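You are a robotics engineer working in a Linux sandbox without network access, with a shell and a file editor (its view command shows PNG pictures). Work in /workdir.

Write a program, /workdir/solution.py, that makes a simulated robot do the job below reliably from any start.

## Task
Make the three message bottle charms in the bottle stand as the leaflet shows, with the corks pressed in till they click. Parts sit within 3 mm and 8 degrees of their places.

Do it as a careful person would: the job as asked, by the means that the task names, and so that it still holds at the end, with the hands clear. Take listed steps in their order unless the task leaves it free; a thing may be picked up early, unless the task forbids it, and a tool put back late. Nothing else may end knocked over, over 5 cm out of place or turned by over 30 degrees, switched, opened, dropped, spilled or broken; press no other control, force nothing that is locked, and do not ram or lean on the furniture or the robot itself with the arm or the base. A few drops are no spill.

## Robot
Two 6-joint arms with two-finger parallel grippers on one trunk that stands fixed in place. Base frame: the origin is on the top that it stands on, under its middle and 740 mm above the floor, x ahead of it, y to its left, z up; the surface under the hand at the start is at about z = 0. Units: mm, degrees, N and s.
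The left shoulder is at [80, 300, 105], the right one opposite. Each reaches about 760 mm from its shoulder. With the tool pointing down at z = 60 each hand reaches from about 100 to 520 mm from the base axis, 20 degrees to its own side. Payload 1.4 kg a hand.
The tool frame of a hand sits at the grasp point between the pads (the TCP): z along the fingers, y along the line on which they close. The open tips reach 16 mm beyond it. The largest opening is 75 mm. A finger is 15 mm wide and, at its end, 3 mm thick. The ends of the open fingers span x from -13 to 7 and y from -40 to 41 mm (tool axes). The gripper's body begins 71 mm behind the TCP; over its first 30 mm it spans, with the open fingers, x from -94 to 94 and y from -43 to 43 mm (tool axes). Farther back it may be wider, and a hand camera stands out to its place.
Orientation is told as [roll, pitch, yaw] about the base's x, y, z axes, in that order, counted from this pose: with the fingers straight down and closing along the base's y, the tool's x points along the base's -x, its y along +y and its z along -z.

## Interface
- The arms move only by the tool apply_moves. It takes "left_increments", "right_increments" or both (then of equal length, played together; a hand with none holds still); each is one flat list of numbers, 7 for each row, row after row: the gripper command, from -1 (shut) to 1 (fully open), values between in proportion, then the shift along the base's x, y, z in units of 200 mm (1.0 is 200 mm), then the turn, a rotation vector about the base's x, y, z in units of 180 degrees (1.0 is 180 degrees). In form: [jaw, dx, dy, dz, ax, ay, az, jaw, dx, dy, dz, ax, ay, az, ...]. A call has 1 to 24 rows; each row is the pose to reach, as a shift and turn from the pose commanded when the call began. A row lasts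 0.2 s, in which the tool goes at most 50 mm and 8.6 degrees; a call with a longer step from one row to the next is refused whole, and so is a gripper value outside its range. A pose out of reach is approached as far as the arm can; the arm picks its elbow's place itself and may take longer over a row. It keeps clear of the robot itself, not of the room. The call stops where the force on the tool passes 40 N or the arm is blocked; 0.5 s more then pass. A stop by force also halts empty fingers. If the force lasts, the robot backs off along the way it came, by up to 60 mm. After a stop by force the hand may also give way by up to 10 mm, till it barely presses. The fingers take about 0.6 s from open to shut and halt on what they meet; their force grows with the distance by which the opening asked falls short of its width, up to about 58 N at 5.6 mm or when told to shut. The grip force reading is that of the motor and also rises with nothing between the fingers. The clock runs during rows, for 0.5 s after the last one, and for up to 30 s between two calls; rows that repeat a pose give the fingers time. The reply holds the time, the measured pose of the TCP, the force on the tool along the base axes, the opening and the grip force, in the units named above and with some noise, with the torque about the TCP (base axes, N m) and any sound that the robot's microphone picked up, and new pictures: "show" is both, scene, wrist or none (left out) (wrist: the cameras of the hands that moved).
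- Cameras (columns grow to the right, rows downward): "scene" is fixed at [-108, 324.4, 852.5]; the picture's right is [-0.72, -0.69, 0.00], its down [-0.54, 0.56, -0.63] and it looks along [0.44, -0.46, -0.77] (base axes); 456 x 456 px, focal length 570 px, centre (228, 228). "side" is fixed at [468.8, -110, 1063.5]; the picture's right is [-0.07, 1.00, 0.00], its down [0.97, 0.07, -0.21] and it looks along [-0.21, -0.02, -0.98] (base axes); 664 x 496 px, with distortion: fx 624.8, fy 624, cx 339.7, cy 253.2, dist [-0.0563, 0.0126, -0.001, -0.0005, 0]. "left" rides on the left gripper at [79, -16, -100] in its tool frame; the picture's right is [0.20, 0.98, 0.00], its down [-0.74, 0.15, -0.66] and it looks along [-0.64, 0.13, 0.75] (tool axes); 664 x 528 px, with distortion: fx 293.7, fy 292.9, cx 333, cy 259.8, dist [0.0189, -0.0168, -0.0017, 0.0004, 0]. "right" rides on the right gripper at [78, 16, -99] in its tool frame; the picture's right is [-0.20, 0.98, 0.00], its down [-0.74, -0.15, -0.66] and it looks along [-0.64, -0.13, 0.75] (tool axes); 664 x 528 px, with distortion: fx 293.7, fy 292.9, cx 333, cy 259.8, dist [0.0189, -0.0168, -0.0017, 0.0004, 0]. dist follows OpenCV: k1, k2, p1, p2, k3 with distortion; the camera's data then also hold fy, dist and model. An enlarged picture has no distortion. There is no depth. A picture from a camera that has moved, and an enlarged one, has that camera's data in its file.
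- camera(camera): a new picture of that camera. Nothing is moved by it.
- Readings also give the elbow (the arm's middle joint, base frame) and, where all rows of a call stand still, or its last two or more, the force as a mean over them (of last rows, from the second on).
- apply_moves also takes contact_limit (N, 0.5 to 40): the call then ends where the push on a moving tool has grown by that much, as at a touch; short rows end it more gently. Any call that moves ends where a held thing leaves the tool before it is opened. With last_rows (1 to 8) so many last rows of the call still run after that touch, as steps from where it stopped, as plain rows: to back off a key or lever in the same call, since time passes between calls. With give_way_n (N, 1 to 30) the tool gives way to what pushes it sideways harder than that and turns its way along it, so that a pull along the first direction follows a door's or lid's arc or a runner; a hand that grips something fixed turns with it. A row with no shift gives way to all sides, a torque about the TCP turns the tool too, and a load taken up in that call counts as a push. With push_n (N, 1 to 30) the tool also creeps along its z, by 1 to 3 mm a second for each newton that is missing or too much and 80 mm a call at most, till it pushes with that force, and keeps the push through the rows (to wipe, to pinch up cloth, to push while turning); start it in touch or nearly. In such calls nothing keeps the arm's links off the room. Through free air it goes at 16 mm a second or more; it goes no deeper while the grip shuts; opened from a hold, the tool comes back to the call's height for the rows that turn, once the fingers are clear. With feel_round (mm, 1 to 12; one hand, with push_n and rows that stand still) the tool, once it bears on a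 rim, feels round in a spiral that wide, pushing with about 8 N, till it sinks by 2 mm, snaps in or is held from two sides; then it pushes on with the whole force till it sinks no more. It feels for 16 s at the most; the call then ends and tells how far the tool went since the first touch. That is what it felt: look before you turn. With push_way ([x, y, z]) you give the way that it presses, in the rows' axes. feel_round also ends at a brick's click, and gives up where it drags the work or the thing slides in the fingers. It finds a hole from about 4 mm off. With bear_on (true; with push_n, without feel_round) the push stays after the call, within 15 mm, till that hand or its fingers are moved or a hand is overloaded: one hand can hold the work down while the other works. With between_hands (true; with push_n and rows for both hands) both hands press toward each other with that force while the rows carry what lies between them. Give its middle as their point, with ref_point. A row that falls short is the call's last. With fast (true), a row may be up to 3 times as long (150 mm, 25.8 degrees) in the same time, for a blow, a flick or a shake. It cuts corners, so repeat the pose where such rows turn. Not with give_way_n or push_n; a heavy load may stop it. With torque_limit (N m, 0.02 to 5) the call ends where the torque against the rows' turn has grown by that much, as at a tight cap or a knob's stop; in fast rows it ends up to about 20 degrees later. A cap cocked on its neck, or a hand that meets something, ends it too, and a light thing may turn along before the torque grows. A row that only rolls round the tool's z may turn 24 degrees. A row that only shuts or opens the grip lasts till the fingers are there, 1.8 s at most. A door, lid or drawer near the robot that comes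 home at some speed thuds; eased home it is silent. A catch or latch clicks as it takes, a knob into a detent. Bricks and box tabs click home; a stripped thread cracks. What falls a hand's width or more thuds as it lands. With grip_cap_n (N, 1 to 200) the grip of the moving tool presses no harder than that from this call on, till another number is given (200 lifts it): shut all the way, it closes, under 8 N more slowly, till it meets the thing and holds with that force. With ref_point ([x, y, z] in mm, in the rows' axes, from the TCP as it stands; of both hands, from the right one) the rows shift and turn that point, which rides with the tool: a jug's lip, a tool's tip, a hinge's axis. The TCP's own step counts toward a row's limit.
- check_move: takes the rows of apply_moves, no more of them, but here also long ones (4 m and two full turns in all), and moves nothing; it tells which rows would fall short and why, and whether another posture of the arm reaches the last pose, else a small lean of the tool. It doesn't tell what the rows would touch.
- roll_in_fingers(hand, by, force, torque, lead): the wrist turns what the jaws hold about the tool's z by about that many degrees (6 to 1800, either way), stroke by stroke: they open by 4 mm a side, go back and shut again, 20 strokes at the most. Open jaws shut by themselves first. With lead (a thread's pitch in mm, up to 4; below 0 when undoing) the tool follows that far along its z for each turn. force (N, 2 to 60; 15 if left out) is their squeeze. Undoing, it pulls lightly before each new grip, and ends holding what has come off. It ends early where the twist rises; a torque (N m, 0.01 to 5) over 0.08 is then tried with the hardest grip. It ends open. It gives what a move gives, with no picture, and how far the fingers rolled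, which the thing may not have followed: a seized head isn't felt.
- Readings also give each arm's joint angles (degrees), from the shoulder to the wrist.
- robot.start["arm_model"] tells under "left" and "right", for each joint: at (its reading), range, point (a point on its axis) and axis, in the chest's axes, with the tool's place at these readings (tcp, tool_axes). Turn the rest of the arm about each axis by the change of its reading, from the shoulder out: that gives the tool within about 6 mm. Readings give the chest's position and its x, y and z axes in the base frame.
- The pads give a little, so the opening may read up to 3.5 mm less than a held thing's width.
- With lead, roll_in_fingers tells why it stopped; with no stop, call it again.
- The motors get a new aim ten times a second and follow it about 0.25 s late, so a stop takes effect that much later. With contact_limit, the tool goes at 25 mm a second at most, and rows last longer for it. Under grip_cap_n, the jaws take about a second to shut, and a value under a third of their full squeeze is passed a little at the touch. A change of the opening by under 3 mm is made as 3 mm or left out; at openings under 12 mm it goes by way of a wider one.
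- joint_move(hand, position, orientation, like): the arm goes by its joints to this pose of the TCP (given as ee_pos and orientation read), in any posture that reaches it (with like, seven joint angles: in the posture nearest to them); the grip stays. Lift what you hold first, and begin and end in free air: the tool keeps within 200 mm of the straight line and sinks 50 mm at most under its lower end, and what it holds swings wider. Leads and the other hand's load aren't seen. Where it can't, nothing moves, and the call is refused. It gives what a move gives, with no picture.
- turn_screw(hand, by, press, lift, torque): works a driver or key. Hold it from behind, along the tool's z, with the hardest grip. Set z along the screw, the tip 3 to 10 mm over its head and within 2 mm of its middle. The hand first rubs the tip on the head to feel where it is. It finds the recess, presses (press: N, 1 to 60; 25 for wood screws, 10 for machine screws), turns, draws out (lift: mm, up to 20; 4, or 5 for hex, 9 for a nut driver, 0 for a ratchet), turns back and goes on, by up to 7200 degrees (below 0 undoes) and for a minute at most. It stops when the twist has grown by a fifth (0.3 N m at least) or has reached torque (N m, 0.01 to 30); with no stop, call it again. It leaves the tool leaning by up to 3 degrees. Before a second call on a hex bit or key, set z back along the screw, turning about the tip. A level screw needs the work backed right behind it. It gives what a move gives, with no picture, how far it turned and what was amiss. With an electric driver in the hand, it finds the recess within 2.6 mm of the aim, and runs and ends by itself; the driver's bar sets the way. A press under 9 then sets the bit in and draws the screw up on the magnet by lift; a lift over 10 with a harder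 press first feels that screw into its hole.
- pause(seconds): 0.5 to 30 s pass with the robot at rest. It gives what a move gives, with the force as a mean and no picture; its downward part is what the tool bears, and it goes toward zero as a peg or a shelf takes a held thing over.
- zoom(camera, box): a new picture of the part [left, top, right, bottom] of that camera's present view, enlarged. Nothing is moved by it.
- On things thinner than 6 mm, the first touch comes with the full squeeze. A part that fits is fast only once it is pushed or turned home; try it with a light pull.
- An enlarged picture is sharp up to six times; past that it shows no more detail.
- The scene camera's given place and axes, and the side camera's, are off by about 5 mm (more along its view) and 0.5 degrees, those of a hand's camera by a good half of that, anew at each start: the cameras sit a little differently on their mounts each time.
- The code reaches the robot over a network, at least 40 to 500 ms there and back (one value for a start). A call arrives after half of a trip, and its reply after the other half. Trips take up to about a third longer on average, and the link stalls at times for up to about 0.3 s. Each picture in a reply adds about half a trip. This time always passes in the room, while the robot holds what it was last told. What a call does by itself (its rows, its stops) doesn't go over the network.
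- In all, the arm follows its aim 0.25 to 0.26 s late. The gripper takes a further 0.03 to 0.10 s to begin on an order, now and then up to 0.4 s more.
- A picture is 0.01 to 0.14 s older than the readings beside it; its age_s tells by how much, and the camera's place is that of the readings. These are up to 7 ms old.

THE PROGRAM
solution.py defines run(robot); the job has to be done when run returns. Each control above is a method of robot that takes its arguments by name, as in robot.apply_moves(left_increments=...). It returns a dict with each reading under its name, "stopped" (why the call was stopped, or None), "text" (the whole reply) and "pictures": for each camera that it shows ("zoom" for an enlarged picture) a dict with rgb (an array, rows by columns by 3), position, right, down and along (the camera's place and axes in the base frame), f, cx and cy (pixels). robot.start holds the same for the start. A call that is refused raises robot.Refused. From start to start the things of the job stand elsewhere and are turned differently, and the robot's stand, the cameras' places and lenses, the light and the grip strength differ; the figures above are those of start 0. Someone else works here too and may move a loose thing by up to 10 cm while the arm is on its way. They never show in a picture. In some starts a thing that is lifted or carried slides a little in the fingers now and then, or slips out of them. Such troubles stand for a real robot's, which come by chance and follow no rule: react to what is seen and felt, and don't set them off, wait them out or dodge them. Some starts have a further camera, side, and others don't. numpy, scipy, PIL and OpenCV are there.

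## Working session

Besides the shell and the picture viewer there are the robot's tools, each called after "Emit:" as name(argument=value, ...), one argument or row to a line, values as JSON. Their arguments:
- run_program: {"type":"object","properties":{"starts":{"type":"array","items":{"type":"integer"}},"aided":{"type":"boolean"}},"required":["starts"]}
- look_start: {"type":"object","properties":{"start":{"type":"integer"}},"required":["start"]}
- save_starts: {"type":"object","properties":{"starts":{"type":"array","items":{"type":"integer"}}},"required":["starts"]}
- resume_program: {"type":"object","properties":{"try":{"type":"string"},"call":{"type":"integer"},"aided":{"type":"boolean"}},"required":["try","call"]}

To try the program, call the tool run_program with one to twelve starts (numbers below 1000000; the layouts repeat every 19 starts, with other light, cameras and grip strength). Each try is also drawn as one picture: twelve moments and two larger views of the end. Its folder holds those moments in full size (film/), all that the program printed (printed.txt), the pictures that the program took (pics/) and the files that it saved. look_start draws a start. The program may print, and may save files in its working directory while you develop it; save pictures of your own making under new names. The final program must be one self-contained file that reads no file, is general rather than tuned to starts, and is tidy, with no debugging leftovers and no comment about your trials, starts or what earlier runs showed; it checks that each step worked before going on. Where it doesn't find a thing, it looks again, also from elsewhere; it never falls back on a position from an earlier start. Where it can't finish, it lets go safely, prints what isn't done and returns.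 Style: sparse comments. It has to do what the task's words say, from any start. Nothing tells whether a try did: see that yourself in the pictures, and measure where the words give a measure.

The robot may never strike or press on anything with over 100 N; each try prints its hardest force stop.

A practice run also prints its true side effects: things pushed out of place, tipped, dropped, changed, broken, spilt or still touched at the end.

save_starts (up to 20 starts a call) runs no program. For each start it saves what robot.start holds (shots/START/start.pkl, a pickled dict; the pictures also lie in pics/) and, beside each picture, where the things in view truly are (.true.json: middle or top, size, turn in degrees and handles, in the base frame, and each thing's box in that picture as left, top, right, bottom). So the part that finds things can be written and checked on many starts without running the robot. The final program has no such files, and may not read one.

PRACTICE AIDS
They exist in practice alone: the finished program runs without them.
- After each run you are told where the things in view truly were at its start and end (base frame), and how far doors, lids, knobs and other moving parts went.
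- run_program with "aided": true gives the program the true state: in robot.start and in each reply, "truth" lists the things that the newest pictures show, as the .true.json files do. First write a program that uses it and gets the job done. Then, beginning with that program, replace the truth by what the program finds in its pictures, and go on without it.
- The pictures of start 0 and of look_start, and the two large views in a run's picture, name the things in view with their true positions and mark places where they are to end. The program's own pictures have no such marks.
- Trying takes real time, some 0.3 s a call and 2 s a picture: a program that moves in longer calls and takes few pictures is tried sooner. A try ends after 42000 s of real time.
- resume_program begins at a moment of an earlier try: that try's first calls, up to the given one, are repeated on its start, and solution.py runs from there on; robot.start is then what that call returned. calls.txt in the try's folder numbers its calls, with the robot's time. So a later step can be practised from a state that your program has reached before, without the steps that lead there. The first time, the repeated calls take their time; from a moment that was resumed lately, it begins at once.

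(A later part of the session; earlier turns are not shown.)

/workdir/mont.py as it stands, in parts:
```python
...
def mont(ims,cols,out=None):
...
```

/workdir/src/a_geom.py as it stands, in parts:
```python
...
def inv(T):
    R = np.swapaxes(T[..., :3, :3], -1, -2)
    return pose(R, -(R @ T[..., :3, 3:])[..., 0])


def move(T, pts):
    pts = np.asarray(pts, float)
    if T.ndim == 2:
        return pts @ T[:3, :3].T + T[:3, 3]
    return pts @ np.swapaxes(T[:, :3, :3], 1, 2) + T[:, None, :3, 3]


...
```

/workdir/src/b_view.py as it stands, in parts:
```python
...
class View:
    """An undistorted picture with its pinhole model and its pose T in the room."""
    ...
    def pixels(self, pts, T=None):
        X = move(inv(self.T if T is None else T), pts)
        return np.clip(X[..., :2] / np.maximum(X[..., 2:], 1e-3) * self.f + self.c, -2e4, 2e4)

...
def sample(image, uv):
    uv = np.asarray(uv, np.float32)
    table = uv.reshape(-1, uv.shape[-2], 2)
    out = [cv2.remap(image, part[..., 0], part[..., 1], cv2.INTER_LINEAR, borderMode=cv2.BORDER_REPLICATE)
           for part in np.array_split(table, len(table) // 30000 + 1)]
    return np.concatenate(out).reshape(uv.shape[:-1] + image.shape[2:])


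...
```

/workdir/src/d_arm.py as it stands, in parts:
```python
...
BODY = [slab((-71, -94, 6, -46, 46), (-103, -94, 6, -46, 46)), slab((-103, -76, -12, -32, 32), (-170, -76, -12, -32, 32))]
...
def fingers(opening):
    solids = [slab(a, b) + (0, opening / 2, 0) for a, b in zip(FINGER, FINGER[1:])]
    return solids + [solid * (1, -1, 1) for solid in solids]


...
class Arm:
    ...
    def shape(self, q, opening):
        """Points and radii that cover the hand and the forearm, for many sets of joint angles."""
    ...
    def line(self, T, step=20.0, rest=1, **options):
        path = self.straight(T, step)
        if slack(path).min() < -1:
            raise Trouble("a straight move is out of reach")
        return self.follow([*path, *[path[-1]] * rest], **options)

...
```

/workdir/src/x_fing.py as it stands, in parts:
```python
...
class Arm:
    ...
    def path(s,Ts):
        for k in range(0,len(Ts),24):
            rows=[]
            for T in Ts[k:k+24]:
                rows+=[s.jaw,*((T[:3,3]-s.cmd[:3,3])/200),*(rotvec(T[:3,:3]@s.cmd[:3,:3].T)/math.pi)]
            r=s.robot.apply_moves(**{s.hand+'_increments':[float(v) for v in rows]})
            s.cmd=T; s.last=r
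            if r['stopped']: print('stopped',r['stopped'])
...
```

```bash
cd /workdir && cat src/d_arm.py src/e_cell.py src/x_dev.py src/x_exp.py build.sh
```

```text
# ---------------------------------------------------------------- arms

def slab(*sections):
    """Corners of a solid given by sections (z, x from, x to, y from, y to)."""
    return np.array([(x, y, z) for z, x0, x1, y0, y1 in sections for x in (x0, x1) for y in (y0, y1)], float)


def skin(corners, step):
    """Points along the edges and across the faces of a solid of two sections."""
    a, b, c = (np.linspace(0, 1, int(norm(corners[k] - corners[0]) / step) + 2) for k in (4, 2, 1))
    t = grid(a, b, c)
    t = t[((t == 0) | (t == 1)).any(1)]
    weights = np.prod([np.where(grid([0, 1], [0, 1], [0, 1])[:, k], t[:, k:k + 1], 1 - t[:, k:k + 1]) for k in range(3)], axis=0)
    return weights @ corners


# A finger's sections, with y counted outward from its pad.
FINGER = [(16, -13, 2, 0, 3), (0, -22, 7, 0, 6), (-20, -40, 3, 0, 16), (-48, -66, -2, 0, 30), (-71, -80, -8, 0, 30)]
BODY = [slab((-71, -94, 6, -46, 46), (-103, -94, 6, -46, 46)), slab((-103, -76, -12, -32, 32), (-170, -76, -12, -32, 32))]
FULL_OPENING = 75.0


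def fingers(opening):
    solids = [slab(a, b) + (0, opening / 2, 0) for a, b in zip(FINGER, FINGER[1:])]
    return solids + [solid * (1, -1, 1) for solid in solids]


# Balls on the wrist and the forearm, as (link, centre with all joints at zero, radius).
ARM_BALLS = ([(3, (339, 0, z), 42) for z in (470, 500)] + [(3, (300, 0, 440), 42), (2, (265, 0, 429), 48)]
             + [(2, (x, 0, 429), 38) for x in (80, 140, 200)] + [(2, (20, 0, 369), 60)])
UPPER_BALLS = [(1, (20, 0, z), 42) for z in (170, 235, 300)] + [(0, (10, 0, z), 52) for z in (40, 100)]


class Arm:
    """One arm: its commands, its readings, and the true poses behind them."""

    def __init__(self, robot, hand, estimate):
        self.robot, self.hand, self.estimate = robot, hand, estimate
        self.side = 1 if hand == "left" else -1
        self.base = shift((60, 300 * self.side, 0))
        self.reply, self.jaw, self.lash, self.travelled = robot.start, 1.0, 0.0, 0.0
        self.command = read_pose(robot.start, hand)
        self.q = ik(inv(self.base) @ self.command)
        self.mount, self.mount_count = inv(self.command) @ View(robot.start["pictures"][hand]).told, 1
        block = self.mount[:3, 3] + (4, 0, -14)
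        self.camera_points = np.vstack([block + grid(*[(-17, 17)] * 3), np.linspace(block, (-10, block[1], -125), 6)])

    @property
    def errors(self):
        return self.estimate[self.hand]

    @property
    def opening(self):
        return self.reply[self.hand + "_gripper_width"]

    @property
    def force(self):
        return np.array(self.reply.get(self.hand + "_mean force", self.reply[self.hand + "_ft_force"]))

    def foot(self, errors):
        return self.base @ nudge(errors[ERROR["foot"]])

    def true_pose(self, q, errors=None, torque=None):
        errors = self.errors if errors is None else errors
        q = q + joint_error(errors, loads(q) if torque is None else torque, self.lash)
        return self.foot(errors) @ fk(q) @ nudge(errors[ERROR["drift"]])

    def joints_for(self, T):
        """The readings at which the tool truly stands at T."""
        errors = self.errors
        q = ik(inv(self.foot(errors)) @ T @ inv(nudge(errors[ERROR["drift"]])))
        return q - joint_error(errors, loads(q - errors[ERROR["offset"]]), self.lash)

    @property
    def tool(self):
        return self.true_pose(self.q)

    @property
    def lens(self):
        """The camera's pose in the tool's frame."""
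        return nudge(self.errors[ERROR["mount"]]) @ self.mount

    def shape(self, q, opening):
        """Points and radii that cover the hand and the forearm, for many sets of joint angles."""
        own = np.vstack([skin(solid, 7 if solid[:, 2].min() >= -20 else 24) for solid in fingers(opening)]
                        + [skin(solid, 34) for solid in BODY] + [self.camera_points])
        frames = [self.foot(self.errors) @ T for T in links(q + joint_error(self.errors, loads(q), 0.0))]
        pts = [move(frames[5] @ TOOL, own)] + [move(frames[k], [centre]) for k, centre, _ in ARM_BALLS]
        spare = np.clip(-own[:, 2] * 0.08, 0, 7)
        return np.concatenate(pts, axis=1), np.r_[spare, [ball[2] for ball in ARM_BALLS]]

    def balls(self, which):
        frames = links(self.q)
        return [(move(self.base @ frames[k], centre), radius) for k, centre, radius in which]

    def note(self, reply):
        self.reply = reply
        self.arrive(ik(inv(self.base) @ read_pose(reply, self.hand)))

    def arrive(self, q):
        if np.isfinite(q).all():
            self.lash = float(np.clip(self.lash + (q[0] - self.q[0]) / 0.08, -1, 1))
            self.travelled += np.abs(q - self.q).max()
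            self.q = q

    def follow(self, path, jaws=None, **options):
        """Plays rows of joint angles; gives the reason if the robot stopped them."""
        poses = self.base @ fk(np.array(path))
        jaws = [self.jaw] * len(poses) if jaws is None else jaws
        for k in range(0, len(poses), 24):
            rows = [[jaw, *(T[:3, 3] - self.command[:3, 3]) / 200, *rotvec(T[:3, :3] @ self.command[:3, :3].T) / 180]
                    for jaw, T in zip(jaws[k:k + 24], poses[k:k + 24])]
            reply = self.robot.apply_moves(**{self.hand + "_increments": np.ravel(rows).tolist()}, **options)
            self.command, self.jaw = poses[k + len(rows) - 1], jaws[k + len(rows) - 1]
            if not reply["stopped"]:
                for q in path[k:k + len(rows)]:
                    if abs(q[0] - self.q[0]) > 0.5:
                        self.arrive(q)
            self.note(reply)
            if reply["stopped"]:
                self.command = read_pose(reply, self.hand)
                return reply["stopped"]
        return None

    @property
    def aim(self):
        """The joint angles that are commanded."""
        return ik(inv(self.base) @ self.command)

    def straight(self, T, step=20.0, start=None):
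        """Joint angles along a straight line to a true pose."""
        A = self.true_pose(self.aim if start is None else start)
        far, turned = gap(A, T)
        n = int(max(far / step, turned / min(7.0, step / 2))) + 1
        return self.joints_for(np.array([blend(A, T, (k + 1) / n) for k in range(n)]))

    def line(self, T, step=20.0, rest=1, **options):
        path = self.straight(T, step)
        if slack(path).min() < -1:
            raise Trouble("a straight move is out of reach")
        return self.follow([*path, *[path[-1]] * rest], **options)

    def swing(self, stops):
        """Goes through sets of joint angles, in rows as long as are allowed."""
        path, q = [], self.aim
        for goal in stops:
            n = 1
            while True:
                steps = np.linspace(q, goal, n + 1)
                poses = fk(steps)
                if all(far < 38 and turned < 7.8 for far, turned in map(gap, poses, poses[1:])):
                    break
                n += 1
            path += list(steps[1:])
            q = goal
        return self.follow(path + [q])

    def set_opening(self, mm, rows=3, **options):
        jaw = float(np.clip(2 * mm / FULL_OPENING - 1, -1, 1))
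        return self.follow([self.aim] * rows, [jaw] * rows, **options)

    def mask(self, view):
        T = view.T @ inv(self.lens)
        for solid in fingers(self.opening) + BODY:
            view.hide(move(T, solid), 1.0)

    def picture(self):
        """A wide picture, and the camera's pose as a function of this arm's errors."""
        view = View(self.robot.camera(camera=self.hand)["pictures"][self.hand])
        self.mount_count += 1
        q = ik(inv(self.base) @ view.told @ inv(self.mount))
        torque = loads(q)
        self.estimate.age(self.hand, self.travelled)
        self.travelled = 0.0

        def camera(errors):
            return self.true_pose(q, errors, torque) @ nudge(errors[ERROR["mount"]]) @ self.mount

        view.T = camera(self.errors)
        self.mask(view)
        return view, camera

    def enlarge(self, wide, pts, most=6.0):
        """An enlarged picture round some points of a wide one."""
        uv = wide.pixels(pts)
        half = np.clip(((uv.max(0) - uv.min(0)) / wide.size).max(), 1 / most, 1) * (wide.size - 1) / 2
        middle = np.clip((uv.max(0) + uv.min(0)) / 2, half, wide.size - 1 - half)
        box = np.round(np.r_[middle - half, middle + half]).astype(int).tolist()
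        view = View(self.robot.zoom(camera=self.hand, box=box)["pictures"]["zoom"])
        view.T = wide.T @ inv(wide.told) @ view.told
        self.mask(view)
        return view


# ---------------------------------------------------------------- finding ways

def box_distance(own, y, a, b, top):
    d = np.stack([np.abs(own[..., 0]) - a, np.abs(own[..., 1] - y) - b, own[..., 2] - top], axis=-1)
    return norm(np.maximum(d, 0)) + np.minimum(d.max(-1), 0)


class Cell:
    """Both arms and what stands round them."""

    def __init__(self, robot):
        self.robot, self.estimate = robot, Estimate()
        self.arms = {hand: Arm(robot, hand, self.estimate) for hand in ("right", "left")}
        self.leaflet, self.parts = None, []
        self.random = np.random.default_rng(0)

    def ground(self, p):
        """Height of what stands at a place."""
        z = 0.0
        for name, place in self.estimate.places().items():
            own = move(inv(place), p)
            z = max([z] + [top for y, a, b, top in fixture_boxes(name) if abs(own[0]) < a and abs(own[1] - y) < b])
        return z

    def distance(self, pts, skip=()):
        """Distance from points to the nearest thing on the table."""
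        shape, pts = pts.shape[:-1], pts.reshape(-1, 3)
        d = np.minimum(pts[:, 2], norm(pts[:, :2] - (10, 0)) - 65)
        if self.leaflet is None:
            return np.minimum(np.minimum(d, pts[:, 2] - 80), 0.9 * (400 - pts[:, 0]) + 0.45 * pts[:, 2]).reshape(shape)
        x, y, z = move(inv(self.leaflet), pts).T
        sheet = np.stack([np.abs(x) - 214, 0.45 * z - 0.89 * y - 1, z - 270], axis=-1)
        d = np.minimum(d, norm(np.maximum(sheet, 0)) + np.minimum(sheet.max(-1), 0))
        low = pts[:, 2] < 150
        near, e = pts[low], d[low]
        for name, place in self.estimate.places().items():
            own = move(inv(place), near)
            for box in fixture_boxes(name):
                e = np.minimum(e, box_distance(own, *box))
        for part in self.parts:
            if part not in skip:
                close = np.abs(near - part.T[:3, 3]).max(1) < 110
                e[close] = np.minimum(e[close], part.distance(near[close]))
        d[low] = e
        return d.reshape(shape)

    def room_for(self, arm, q, opening, skip=(), carried=None):
        """Free room round the arm at each set of joint angles; far below zero where they are out of range."""
        q = np.asarray(q).reshape(-1, 6)
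        room = np.full(len(q), -99.0)
        other = self.arms["left" if arm.hand == "right" else "right"]
        balls = other.balls(ARM_BALLS + UPPER_BALLS + [(5, (440, 0, 410), 115)]) + arm.balls(UPPER_BALLS[3:])
        for chunk in np.array_split(np.flatnonzero(slack(q) > 0), len(q) // 300 + 1):
            if len(chunk):
                pts, radii = arm.shape(q[chunk], opening)
                if carried is not None:
                    pts = np.concatenate([pts, move(arm.true_pose(q[chunk]), carried)], axis=1)
                    radii = np.r_[radii, np.zeros(len(carried))]
                d = self.distance(pts, skip) - radii
                coarse = radii > 5
                for centre, radius in balls:
                    d[:, coarse] = np.minimum(d[:, coarse], norm(pts[:, coarse] - centre) - radius - radii[coarse])
                room[chunk] = np.minimum(d.min(1), self.room_from_itself(arm, q[chunk]))
        return room

    @staticmethod
    def room_from_itself(arm, q):
        frames = links(q)
        hand = move(frames[5] @ TOOL, np.vstack([arm.camera_points[:8], BODY[0], [(0, 0, 16)]]))
        own = [(k, centre, radius) for k, centre, radius in ARM_BALLS + UPPER_BALLS if k in (1, 2)]
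        return np.min([norm(hand - move(frames[k], [centre])).min(1) - radius - 6 for k, centre, radius in own], axis=0)

    def way(self, arm, goal, skip=(), carried=None):
        """Sets of joint angles to go through, clear of everything."""
        start, opening = arm.aim, arm.opening
        ends = self.room_for(arm, [start, goal], opening, skip, carried)

        def clear(stops):
            q = np.vstack([np.linspace(a, b, int(np.abs(a - b).max() / 2.5) + 2) for a, b in zip([start] + stops, stops)])
            tips = fk(q)[:, :3, 3]
            need = [min(end, 15) - 0.5 + 0.12 * np.maximum(np.abs(q - q[k]).max(1) * 2, norm(tips - tips[k]))
                    for end, k in zip(ends, (0, -1))]
            return (self.room_for(arm, q, opening, skip, carried) >= np.minimum(np.minimum(*need), 22)).all()

        def raised(q, by):
            T = arm.true_pose(q)
            for inward in (0, 0.5, 1.0):
                back = unit((arm.base[:3, 3] - T[:3, 3]) * (1, 1, 0)) * by * inward
                up = np.clip(arm.joints_for(shift(EZ * by + back) @ T), LOW + 1, HIGH - 1)
                if np.isfinite(up).all():
                    return up
            return q

        tries = [[goal]] + [[raised(start, a), raised(goal, b), goal] for a, b in ((30, 30), (70, 70), (0, 110), (110, 0), (120, 120))]
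        for k in range(60):
            if k < len(tries):
                stops = tries[k]
            else:
                middle = np.clip((start + goal) / 2 + self.random.normal((0, -15, -10, 0, 0, 0), 18), LOW + 1, HIGH - 1)
                stops = [raised(start, self.random.uniform(10, 90)), middle, raised(goal, self.random.uniform(10, 90)), goal]
            if clear(stops):
                return stops
        return None

    def travel(self, arm, goal, skip=(), carried=None):
        stops = self.way(arm, goal, skip, carried)
        if stops is None:
            raise Trouble("no free way for the " + arm.hand + " arm")
        stopped = arm.swing(stops)
        if stopped:
            raise Trouble("the " + arm.hand + " arm was stopped: " + stopped)

    def park(self, arm):
        goal = np.array([0, -25, -5, 75, 0, 0.0])
        if np.abs(arm.q - goal).max() > 3:
            self.travel(arm, goal)

    def look(self, arm):
        """A wide picture whose pose is fitted to the fixtures."""
        view, camera = arm.picture()
        view.matched, lost = self.estimate.update(view, arm.hand, camera)
        for name in RACKS:
            if name in lost or (name not in self.estimate.known and (name != "stand" or view.matched)):
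                if self.estimate.find(view, arm.hand, camera, name):
                    view.matched.append(name)
        return view

    def viewpoints(self, arm, target, distance, slant=0.0, toward=None, unlike=()):
        """Joint angles from which the hand's camera has a point in plain view, best first."""
        rays = np.array([-turn(EZ, b) @ turn(EY, a) @ EZ for a in range(0, 61, 10) for b in range(0, 360, 30 if a else 360)])
        rolls = turn(EZ, np.arange(0, 360, 15.0))
        sight = unit(arm.lens[:3, :3] @ (0, -0.42, 1))
        frames = []
        for ray in rays:
            level = Rotation.align_vectors([ray], [EZ])[0].as_matrix()
            R = level @ rolls @ Rotation.align_vectors([EZ], [sight])[0].as_matrix()
            frames.append(pose(R, np.asarray(target) - ray * distance - R @ arm.lens[:3, 3]))
        q, rays = arm.joints_for(np.concatenate(frames)), np.repeat(rays, len(rolls), axis=0)
        keep = slack(q) > 2
        q, rays = q[keep], rays[keep]
        cost = np.abs(angle(rays, -EZ) - slant) + 0.08 * np.abs(q - arm.q).max(1)
        if toward is not None:
            cost += 0.3 * angle(rays, toward)
        for seen in unlike:
            cost += 0.5 * np.maximum(70 - np.abs(q - seen).max(1), 0)
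        q = q[np.argsort(cost)[:300]]
        return q[self.room_for(arm, q, arm.opening) > 20]

    def look_at(self, arm, target, distance, **options):
        for q in self.viewpoints(arm, target, distance, **options)[:4]:
            stops = self.way(arm, q)
            if stops is not None:
                stopped = arm.swing(stops)
                if stopped:
                    raise Trouble("the " + arm.hand + " arm was stopped: " + stopped)
                return self.look(arm)
        return None

    def map_room(self):
        """Finds the boards, the stand and the leaflet, and calibrates both arms on them."""
        views = []
        tours = {"right": [(320, -480), (300, -250), (360, -20), (340, -400), (300, -200), (330, -600)],
                 "left": [(340, 40), (380, 120), (320, -40), (360, 20)]}
        self.park(self.arms["left"])
        for hand, targets in tours.items():
            arm, used = self.arms[hand], []
            for k, target in enumerate(targets * 2):
                if k >= len(targets) and len(self.estimate.known) == len(RACKS):
                    break
                view = self.look_at(arm, (*target, 0), 370 if k < 3 else 300, slant=10 * (k % 3), unlike=used)
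                used.append(arm.q)
                if view is not None and view.matched:
                    views.append(view)
            self.park(arm)
        missing = set(RACKS) - self.estimate.known
        if missing:
            raise Trouble("not found: " + ", ".join(missing))
        self.leaflet = find_leaflet(views, self.estimate.places())


import pickle, time, traceback
np.set_printoptions(precision=2, suppress=True, linewidth=200)
DEV = dict(views=[], robot=None, n=0)
LOGF = open('log.txt', 'w')
def say(*a):
    print('[%d]' % DEV['n'], *a, file=LOGF, flush=True)
class Spy:
    def __init__(s, robot):
        s._r = robot; s.start = robot.start; s.Refused = robot.Refused; s.truth = {}
    def __getattr__(s, name):
        f = getattr(s._r, name)
        def call(**kw):
            r = f(**kw); DEV['n'] += 1
            if r.get('pictures'): DEV['pic'] = list(r['pictures'].values())[0]
            if r.get('truth'): DEV['truth'] = r['truth']
            if r.get('stopped'): say('STOP', r['stopped'])
            for l in r['text'].split('\n'):
                if 'sound' in l.lower() or 'click' in l.lower(): say('TEXT', l)
            return r
        return call
def keep(view, arm, tag):
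    DEV['views'].append(dict(n=DEV['n'], tag=tag, hand=arm.hand, pic={k: v for k, v in DEV['pic'].items() if k != 'rgb'}, T=view.T.copy(), lens=arm.lens,
        opening=arm.opening, places=arm.estimate.places(), truth=DEV.get('truth'), q=arm.q.copy(), tool=arm.tool))
_look, _enlarge = Cell.look, Arm.enlarge
def look(self, arm):
    before = arm.tool @ arm.lens
    v = _look(self, arm); keep(v, arm, 'wide')
    say('look', arm.hand, arm.q.round(), v.matched, 'inno', np.array(gap(before, v.T)))
    return v
def enlarge(self, wide, pts, most=6.0):
    v = _enlarge(self, wide, pts, most); keep(v, self, 'zoom'); return v
Cell.look, Arm.enlarge = look, enlarge
def finish():
    pickle.dump(DEV['views'], open('views.pkl', 'wb'))

def run(robot):
    robot=Spy(robot)
    try:
        cell=Cell(robot); cell.map_room(); E=cell.estimate
        say({n:E[n] for n in RACKS}, cell.leaflet[:2,3], heading(cell.leaflet[:3,0]))
        R,L=cell.arms['right'],cell.arms['left']
        say(R.errors.reshape(6,6)); say(np.sqrt(np.diag(E.P))[36:72].reshape(6,6)); say(L.errors.reshape(6,6))
        cell.travel(L,L.joints_for(pose(tool_frame(-90,45),(300,150,130))))
        for yaw,op in ((0,75),(0,20),(90,20),(90,75),(45,20)):
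            cell.travel(R,R.joints_for(pose(tool_frame(yaw),(310,-120,100))))
            R.set_opening(op,4)
            w=cell.look(L); L.enlarge(w,move(R.tool,grid([-100,100],[-60,60],[20,-190]))); DEV['views'][-1].update(other=R.tool,oop=R.opening,oq=R.q)
            L.enlarge(w,move(R.tool,grid([-40,20],[-25,25],[20,-30]))); DEV['views'][-1].update(other=R.tool,oop=R.opening,oq=R.q)
            w=cell.look(R); R.enlarge(w,move(R.tool,grid([0],[-42,42],[20,0])))
    except Exception:
        say(traceback.format_exc()); print('CRASH')
    finish()
#!/bin/bash
# usage: build.sh [extra src names]
cd /workdir; cat src/[a-w]_*.py $(for n in "$@"; do echo src/$n.py; done) > solution.py; python3 -m py_compile solution.py
```

```bash
cd /workdir && cat fake.py mont.py tab.py && cat > t11.py <<'E'
import pickle,numpy as np
V=pickle.load(open('runs/007_start0/views.pkl','rb'))
for v in V: print(v['n'],v['tag'],v['hand'],'other' in v, v.get('oop'), v['opening'])
E
python3 t11.py; ls runs/007_start0/pics | head -80
```

```text
# a kinematic stand-in for the robot, to catch slips in the code before a real try
import pickle,sys,os,time
os.makedirs('/tmp/fk',exist_ok=True); src=open('/workdir/solution.py').read(); st=pickle.load(open('/workdir/shots/1/start.pkl','rb')); os.chdir('/tmp/fk')
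exec(src)
class Fake:
    Refused=KeyError
    def __init__(s): s.start=st; s.r=dict(st); s.T={h:read_pose(st,h) for h in('left','right')}; s.M={h:inv(s.T[h])@View(st['pictures'][h]).told for h in s.T}
    def apply_moves(s,**kw):
        for h in s.T:
            if h+'_increments' in kw:
                rows=np.reshape(kw[h+'_increments'],(-1,7)); assert len(rows)<=24 and np.isfinite(rows).all()
                P=[s.T[h]]+[pose(rot(r[4:]*180)@s.T[h][:3,:3],s.T[h][:3,3]+r[1:4]*200) for r in rows]
                assert all(a<=50 and b<=8.6 for a,b in map(gap,P,P[1:]))
                s.T[h]=P[-1]; s.r[h+'_ee_pos']=list(P[-1][:3,3]); s.r[h+'_orientation']=Rotation.from_matrix(P[-1][:3,:3]@DOWN).as_euler('xyz',degrees=True); s.r[h+'_gripper_width']=(rows[-1,0]+1)*37.5
        return dict(s.r,pictures={})
    def camera(s,camera):
        p=dict(st['pictures'][camera]); C=s.T[camera]@s.M[camera]; p.update(position=C[:3,3],right=C[:3,0],down=C[:3,1],along=C[:3,2]); return dict(text='',stopped=None,pictures={camera:p})
    def zoom(s,camera,box): return dict(text='',stopped=None,pictures={'zoom':s.camera(camera)['pictures'][camera]})
t=time.time(); run(Fake()); print(open('log.txt').read()[-3000:],time.time()-t)
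import sys,cv2,numpy as np
def mont(ims,cols,out=None):
    h=max(i.shape[0] for i in ims); w=max(i.shape[1] for i in ims)
    rows=(len(ims)+cols-1)//cols
    M=np.zeros((rows*h,cols*w,3),np.uint8)
    for k,i in enumerate(ims):
        if i.ndim==2: i=cv2.cvtColor(i,cv2.COLOR_GRAY2BGR)
        M[k//cols*h:k//cols*h+i.shape[0],k%cols*w:k%cols*w+i.shape[1]]=i
    if out: cv2.imwrite(out,M)
    return M
if __name__=='__main__':
    mont([cv2.imread(f) for f in sys.argv[3:]],int(sys.argv[2]),sys.argv[1])
import json,glob,pickle
for s in range(19):
    T={}
    for f in glob.glob(f'shots/{s}/pics/*.true.json'):
        for t in json.load(open(f))['things']:
            T[(t['name'],tuple(t['centre']))]=t
    st=pickle.load(open(f'shots/{s}/start.pkl','rb'))
    print('---',s,list(st['pictures']),st['left_ee_pos'],st['right_ee_pos'])
    print('; '.join(f"{k[0].replace(' glass','').replace(' paper','').replace('charm ','').replace(' stopper','')} {[int(a) for a in k[1]]} y{T[k].get('yaw',0):.0f} t{T[k].get('tilt')}" if 'pearl' not in k[0] else f"{k[0].split()[0]} {[int(a) for a in k[1]]}" for k in sorted(T)))
3 wide right False None 75.1
5 wide right False None 75.1
7 wide right False None 75.1
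9 wide right False None 75.1
11 wide right False None 75.1
14 wide right False None 75.1
17 wide left False None 75.1
20 wide left False None 75.1
22 wide left False None 75.1
24 wide left False None 75.1
29 wide left False None 75.1
30 zoom left True 75.1 75.1
31 zoom left True 75.1 75.1
32 wide right False None 75.1
33 zoom right False None 75.1
36 wide left False None 75.1
37 zoom left True 19.6 75.1
38 zoom left True 19.6 75.1
39 wide right False None 19.6
40 zoom right False None 19.6
43 wide left False None 75.1
44 zoom left True 19.6 75.1
45 zoom left True 19.6 75.1
46 wide right False None 19.6
47 zoom right False None 19.6
50 wide left False None 75.1
51 zoom left True 74.5 75.1
52 zoom left True 74.5 75.1
53 wide right False None 74.5
54 zoom right False None 74.5
57 wide left False None 75.1
58 zoom left True 19.6 75.1
59 zoom left True 19.6 75.1
60 wide right False None 19.6
61 zoom right False None 19.6
000_left.json
000_left.png
000_right.json
000_right.png
000_scene.json
000_scene.png
000_side.json
000_side.png
004_right.json
004_right.png
007_right.json
007_right.png
009_right.json
009_right.png
012_right.json
012_right.png
014_right.json
014_right.png
018_right.json
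018_right.png
022_left.json
022_left.png
026_left.json
026_left.png
029_left.json
029_left.png
031_left.json
031_left.png
038_left.json
038_left.png
039_zoom.json
039_zoom.png
040_zoom.json
040_zoom.png
041_right.json
041_right.png
042_zoom.json
042_zoom.png
046_left.json
046_left.png
047_zoom.json
047_zoom.png
048_zoom.json
048_zoom.png
049_right.json
049_right.png
050_zoom.json
050_zoom.png
054_left.json
054_left.png
055_zoom.json
055_zoom.png
056_zoom.json
056_zoom.png
057_right.json
057_right.png
058_zoom.json
058_zoom.png
062_left.json
062_left.png
063_zoom.json
063_zoom.png
064_zoom.json
064_zoom.png
065_right.json
065_right.png
066_zoom.json
066_zoom.png
070_left.json
070_left.png
071_zoom.json
071_zoom.png
072_zoom.json
072_zoom.png
073_right.json
073_right.png
074_zoom.json
074_zoom.png
```

View /workdir/start0/pics/000_side.png

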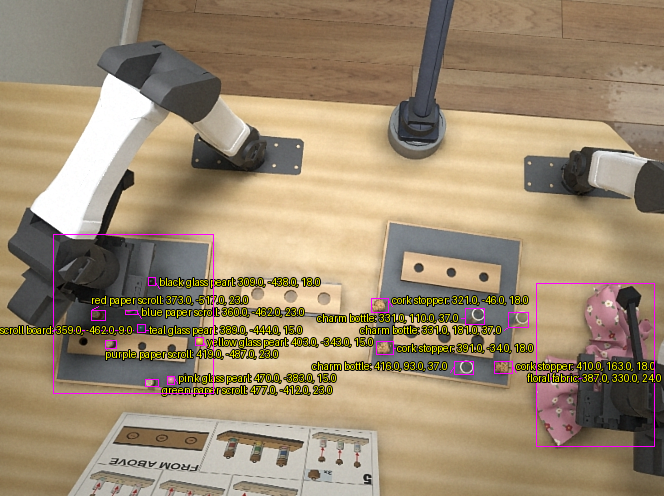

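```bash
cd /workdir && cat > dev.py <<'E'
# loads the library part of the program and a run's saved views
import pickle,glob,json,os,sys,time
import numpy as np,cv2
from mont import mont
for f in sorted(glob.glob('/workdir/src/[a-w]_*.py')): exec(compile(open(f).read(),f,'exec'))
np.set_printoptions(precision=2,suppress=True,linewidth=200)
def load(run):
    V=pickle.load(open(f'/workdir/runs/{run}/views.pkl','rb'))
    files=[f for f in sorted(glob.glob(f'/workdir/runs/{run}/pics/*.png')) if not os.path.basename(f).startswith('000')]
    for k,d in enumerate(V):
        d['file']=files[d.get('k',k)]
    return V
def view_of(d):
    rgb=cv2.imread(d['file'])[...,::-1]
    v=View(dict(d['pic'],rgb=rgb)); v.T=d['T']; return v
def bgr(v): return np.clip(v.rgb[...,::-1],0,255).astype(np.uint8).copy()
def hull(im,v,pts,col,sc=1):
    uv=(v.pixels(pts)+0.5)*sc-0.5
    cv2.polylines(im,[cv2.convexHull(np.round(uv*8).astype(np.int32))],True,col,1,cv2.LINE_AA,3)
E
cat > t11.py <<'E'
from dev import *
V=load('007_start0'); ims=[];ims2=[]
for d in V:
    if 'other' in d:
        v=view_of(d); im=np.clip(255*(bgr(v)/255.)**0.6,0,255).astype(np.uint8)
        for s in fingers(d['oop'])+BODY: hull(im,v,move(d['other'],s),(0,255,255))
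        (ims if len(ims)==len(ims2) else ims2).append(im)
mont(ims,3,'v/a.png'); mont(ims2,3,'v/b.png')
E
python3 t11.py
```

```text
(no output)
```

View /workdir/v/a.png

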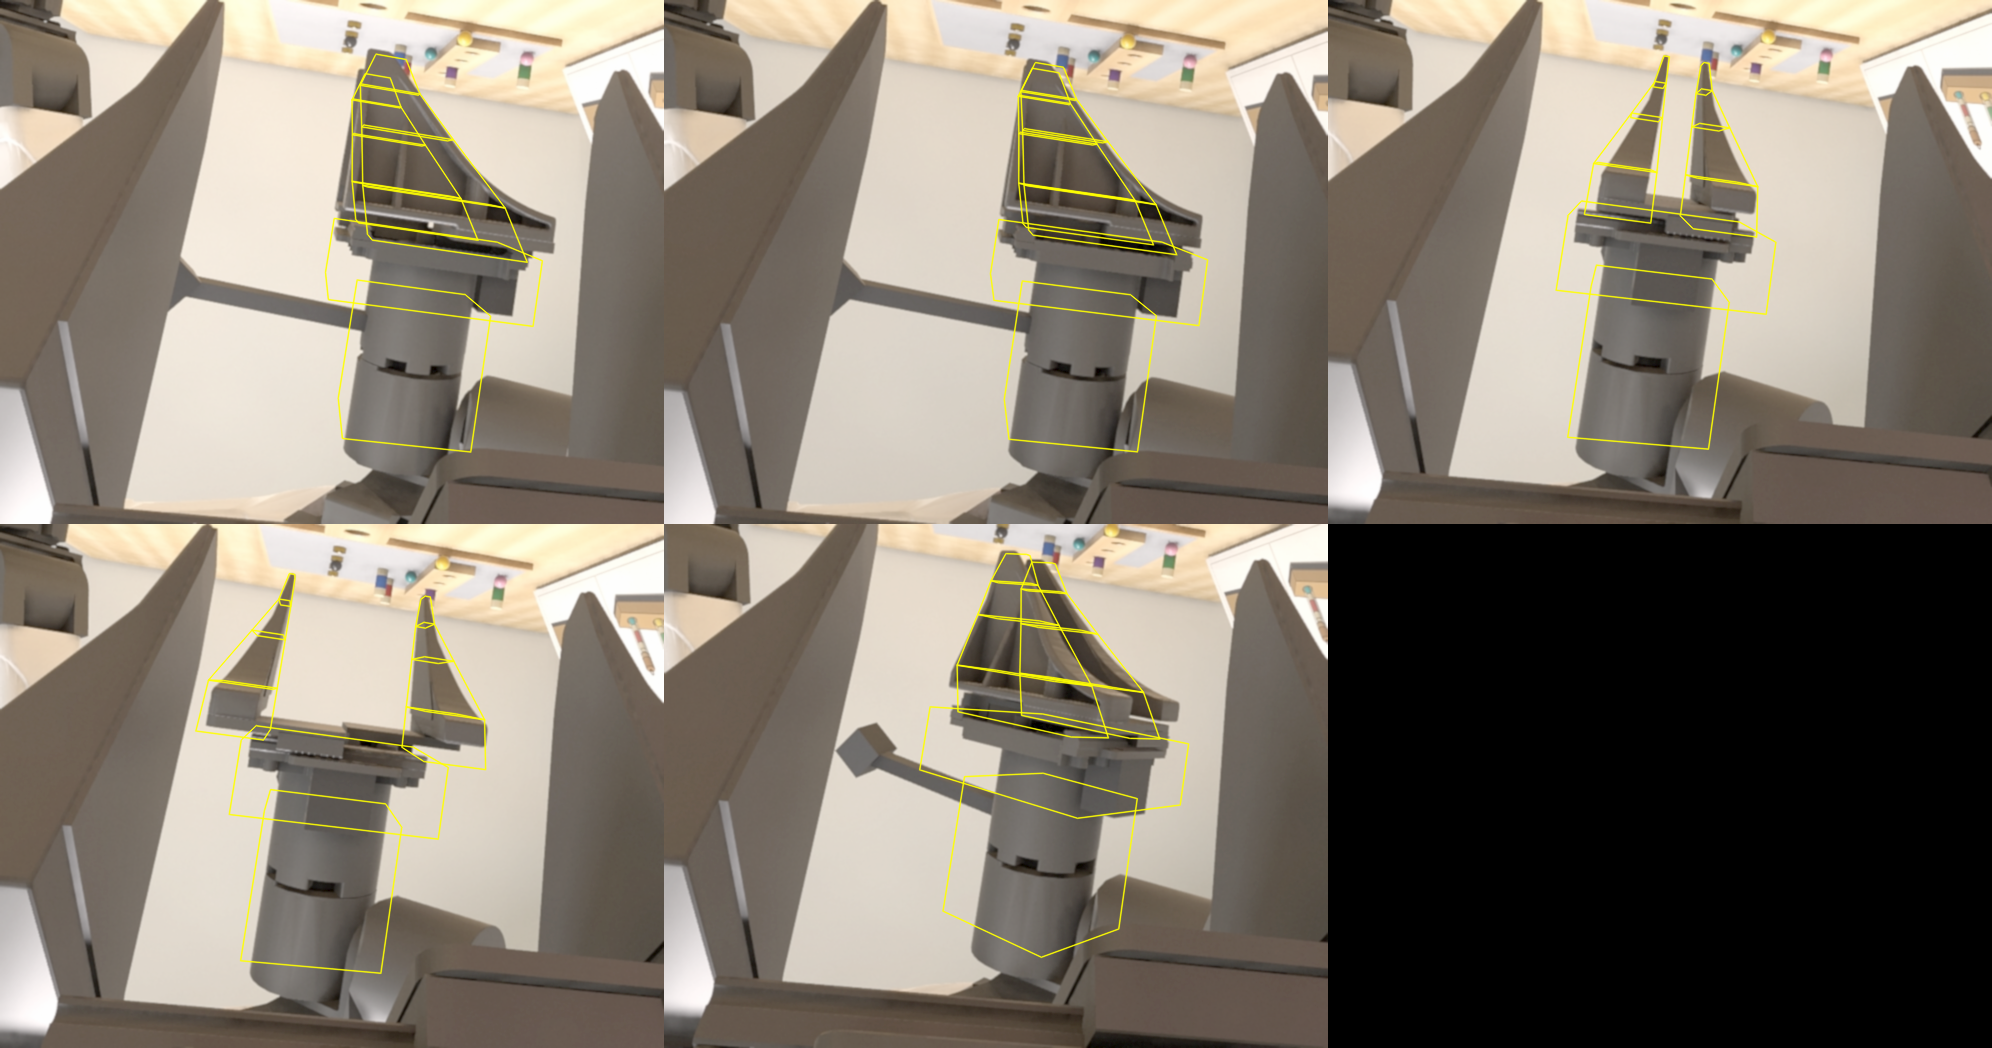

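View /workdir/v/b.png

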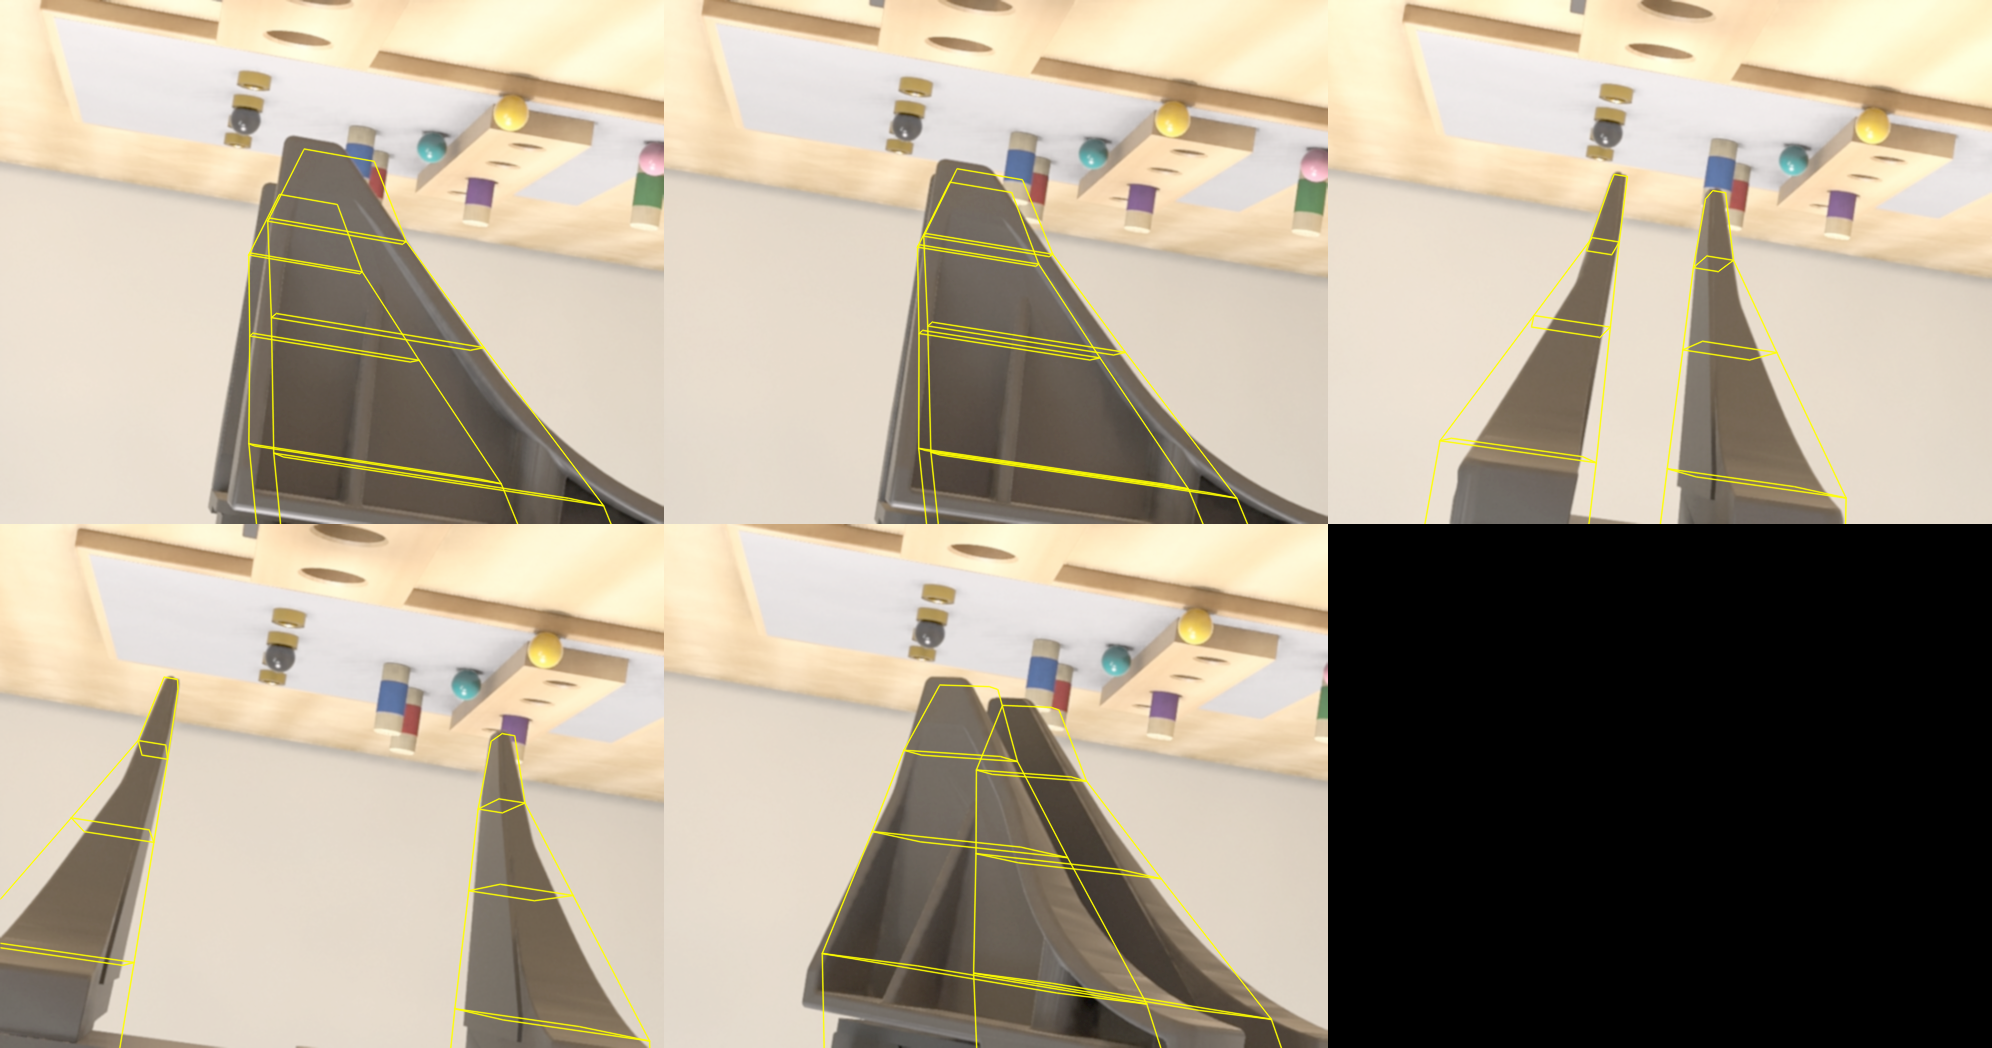

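```bash
cd /workdir && cat > t11.py <<'E'
from dev import *
def rect(v,T,f,xs,zs,sc):
    X,Z=np.meshgrid(np.arange(*xs,1/sc),np.arange(*zs,1/sc))
    im=sample(v.rgb,v.pixels(move(T,f(X,Z).reshape(-1,3))).reshape(X.shape+(2,)))
    im=np.clip(255*(im[...,::-1]/255.)**0.6,0,255).astype(np.uint8).copy()
    for x in range(xs[0],xs[1],10):
        cv2.line(im,(int((x-xs[0])*sc),0),(int((x-xs[0])*sc),im.shape[0]),(0,255,255) if x else (0,0,255),1); cv2.putText(im,str(x),(int((x-xs[0])*sc)+2,12),0,0.4,(0,0,0))
    for z in range(zs[0],zs[1],10):
        cv2.line(im,(0,int((z-zs[0])*sc)),(im.shape[1],int((z-zs[0])*sc)),(0,255,255) if z else (0,0,255),1); cv2.putText(im,str(z),(2,int((z-zs[0])*sc)+12),0,0.4,(0,0,0))
    return im
ims=[]
for run in ('007_start0','007_start9'):
    O=[d for d in load(run) if 'other' in d]
    d=O[3]; v=view_of(d); s=np.sign(move(inv(d['other']),v.eye)[1]); print(move(inv(d['other']),v.eye))
    ims.append(rect(v,d['other'],lambda X,Z:np.dstack([X,0*X+s*(d['oop']/2+2),Z]),(-70,20),(-60,30),7))
    d=O[5]; v=view_of(d); print(move(inv(d['other']),v.eye))
    ims.append(rect(v,d['other'],lambda X,Z:np.dstack([0*X,X,Z]),(-40,50),(-60,30),7))
    d=O[2]; v=view_of(d)
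    ims.append(rect(v,d['other'],lambda X,Z:np.dstack([X,0*X+s*(d['oop']/2+15),Z]),(-110,100),(-180,30),3))
mont(ims,3,'v/a.png')
E
python3 t11.py
```

```text
[ 23.4  404.36 -44.04]
[-405.04   26.96  -43.08]
[ 29.48 404.4  -45.03]
[-404.32   31.46  -44.01]
```

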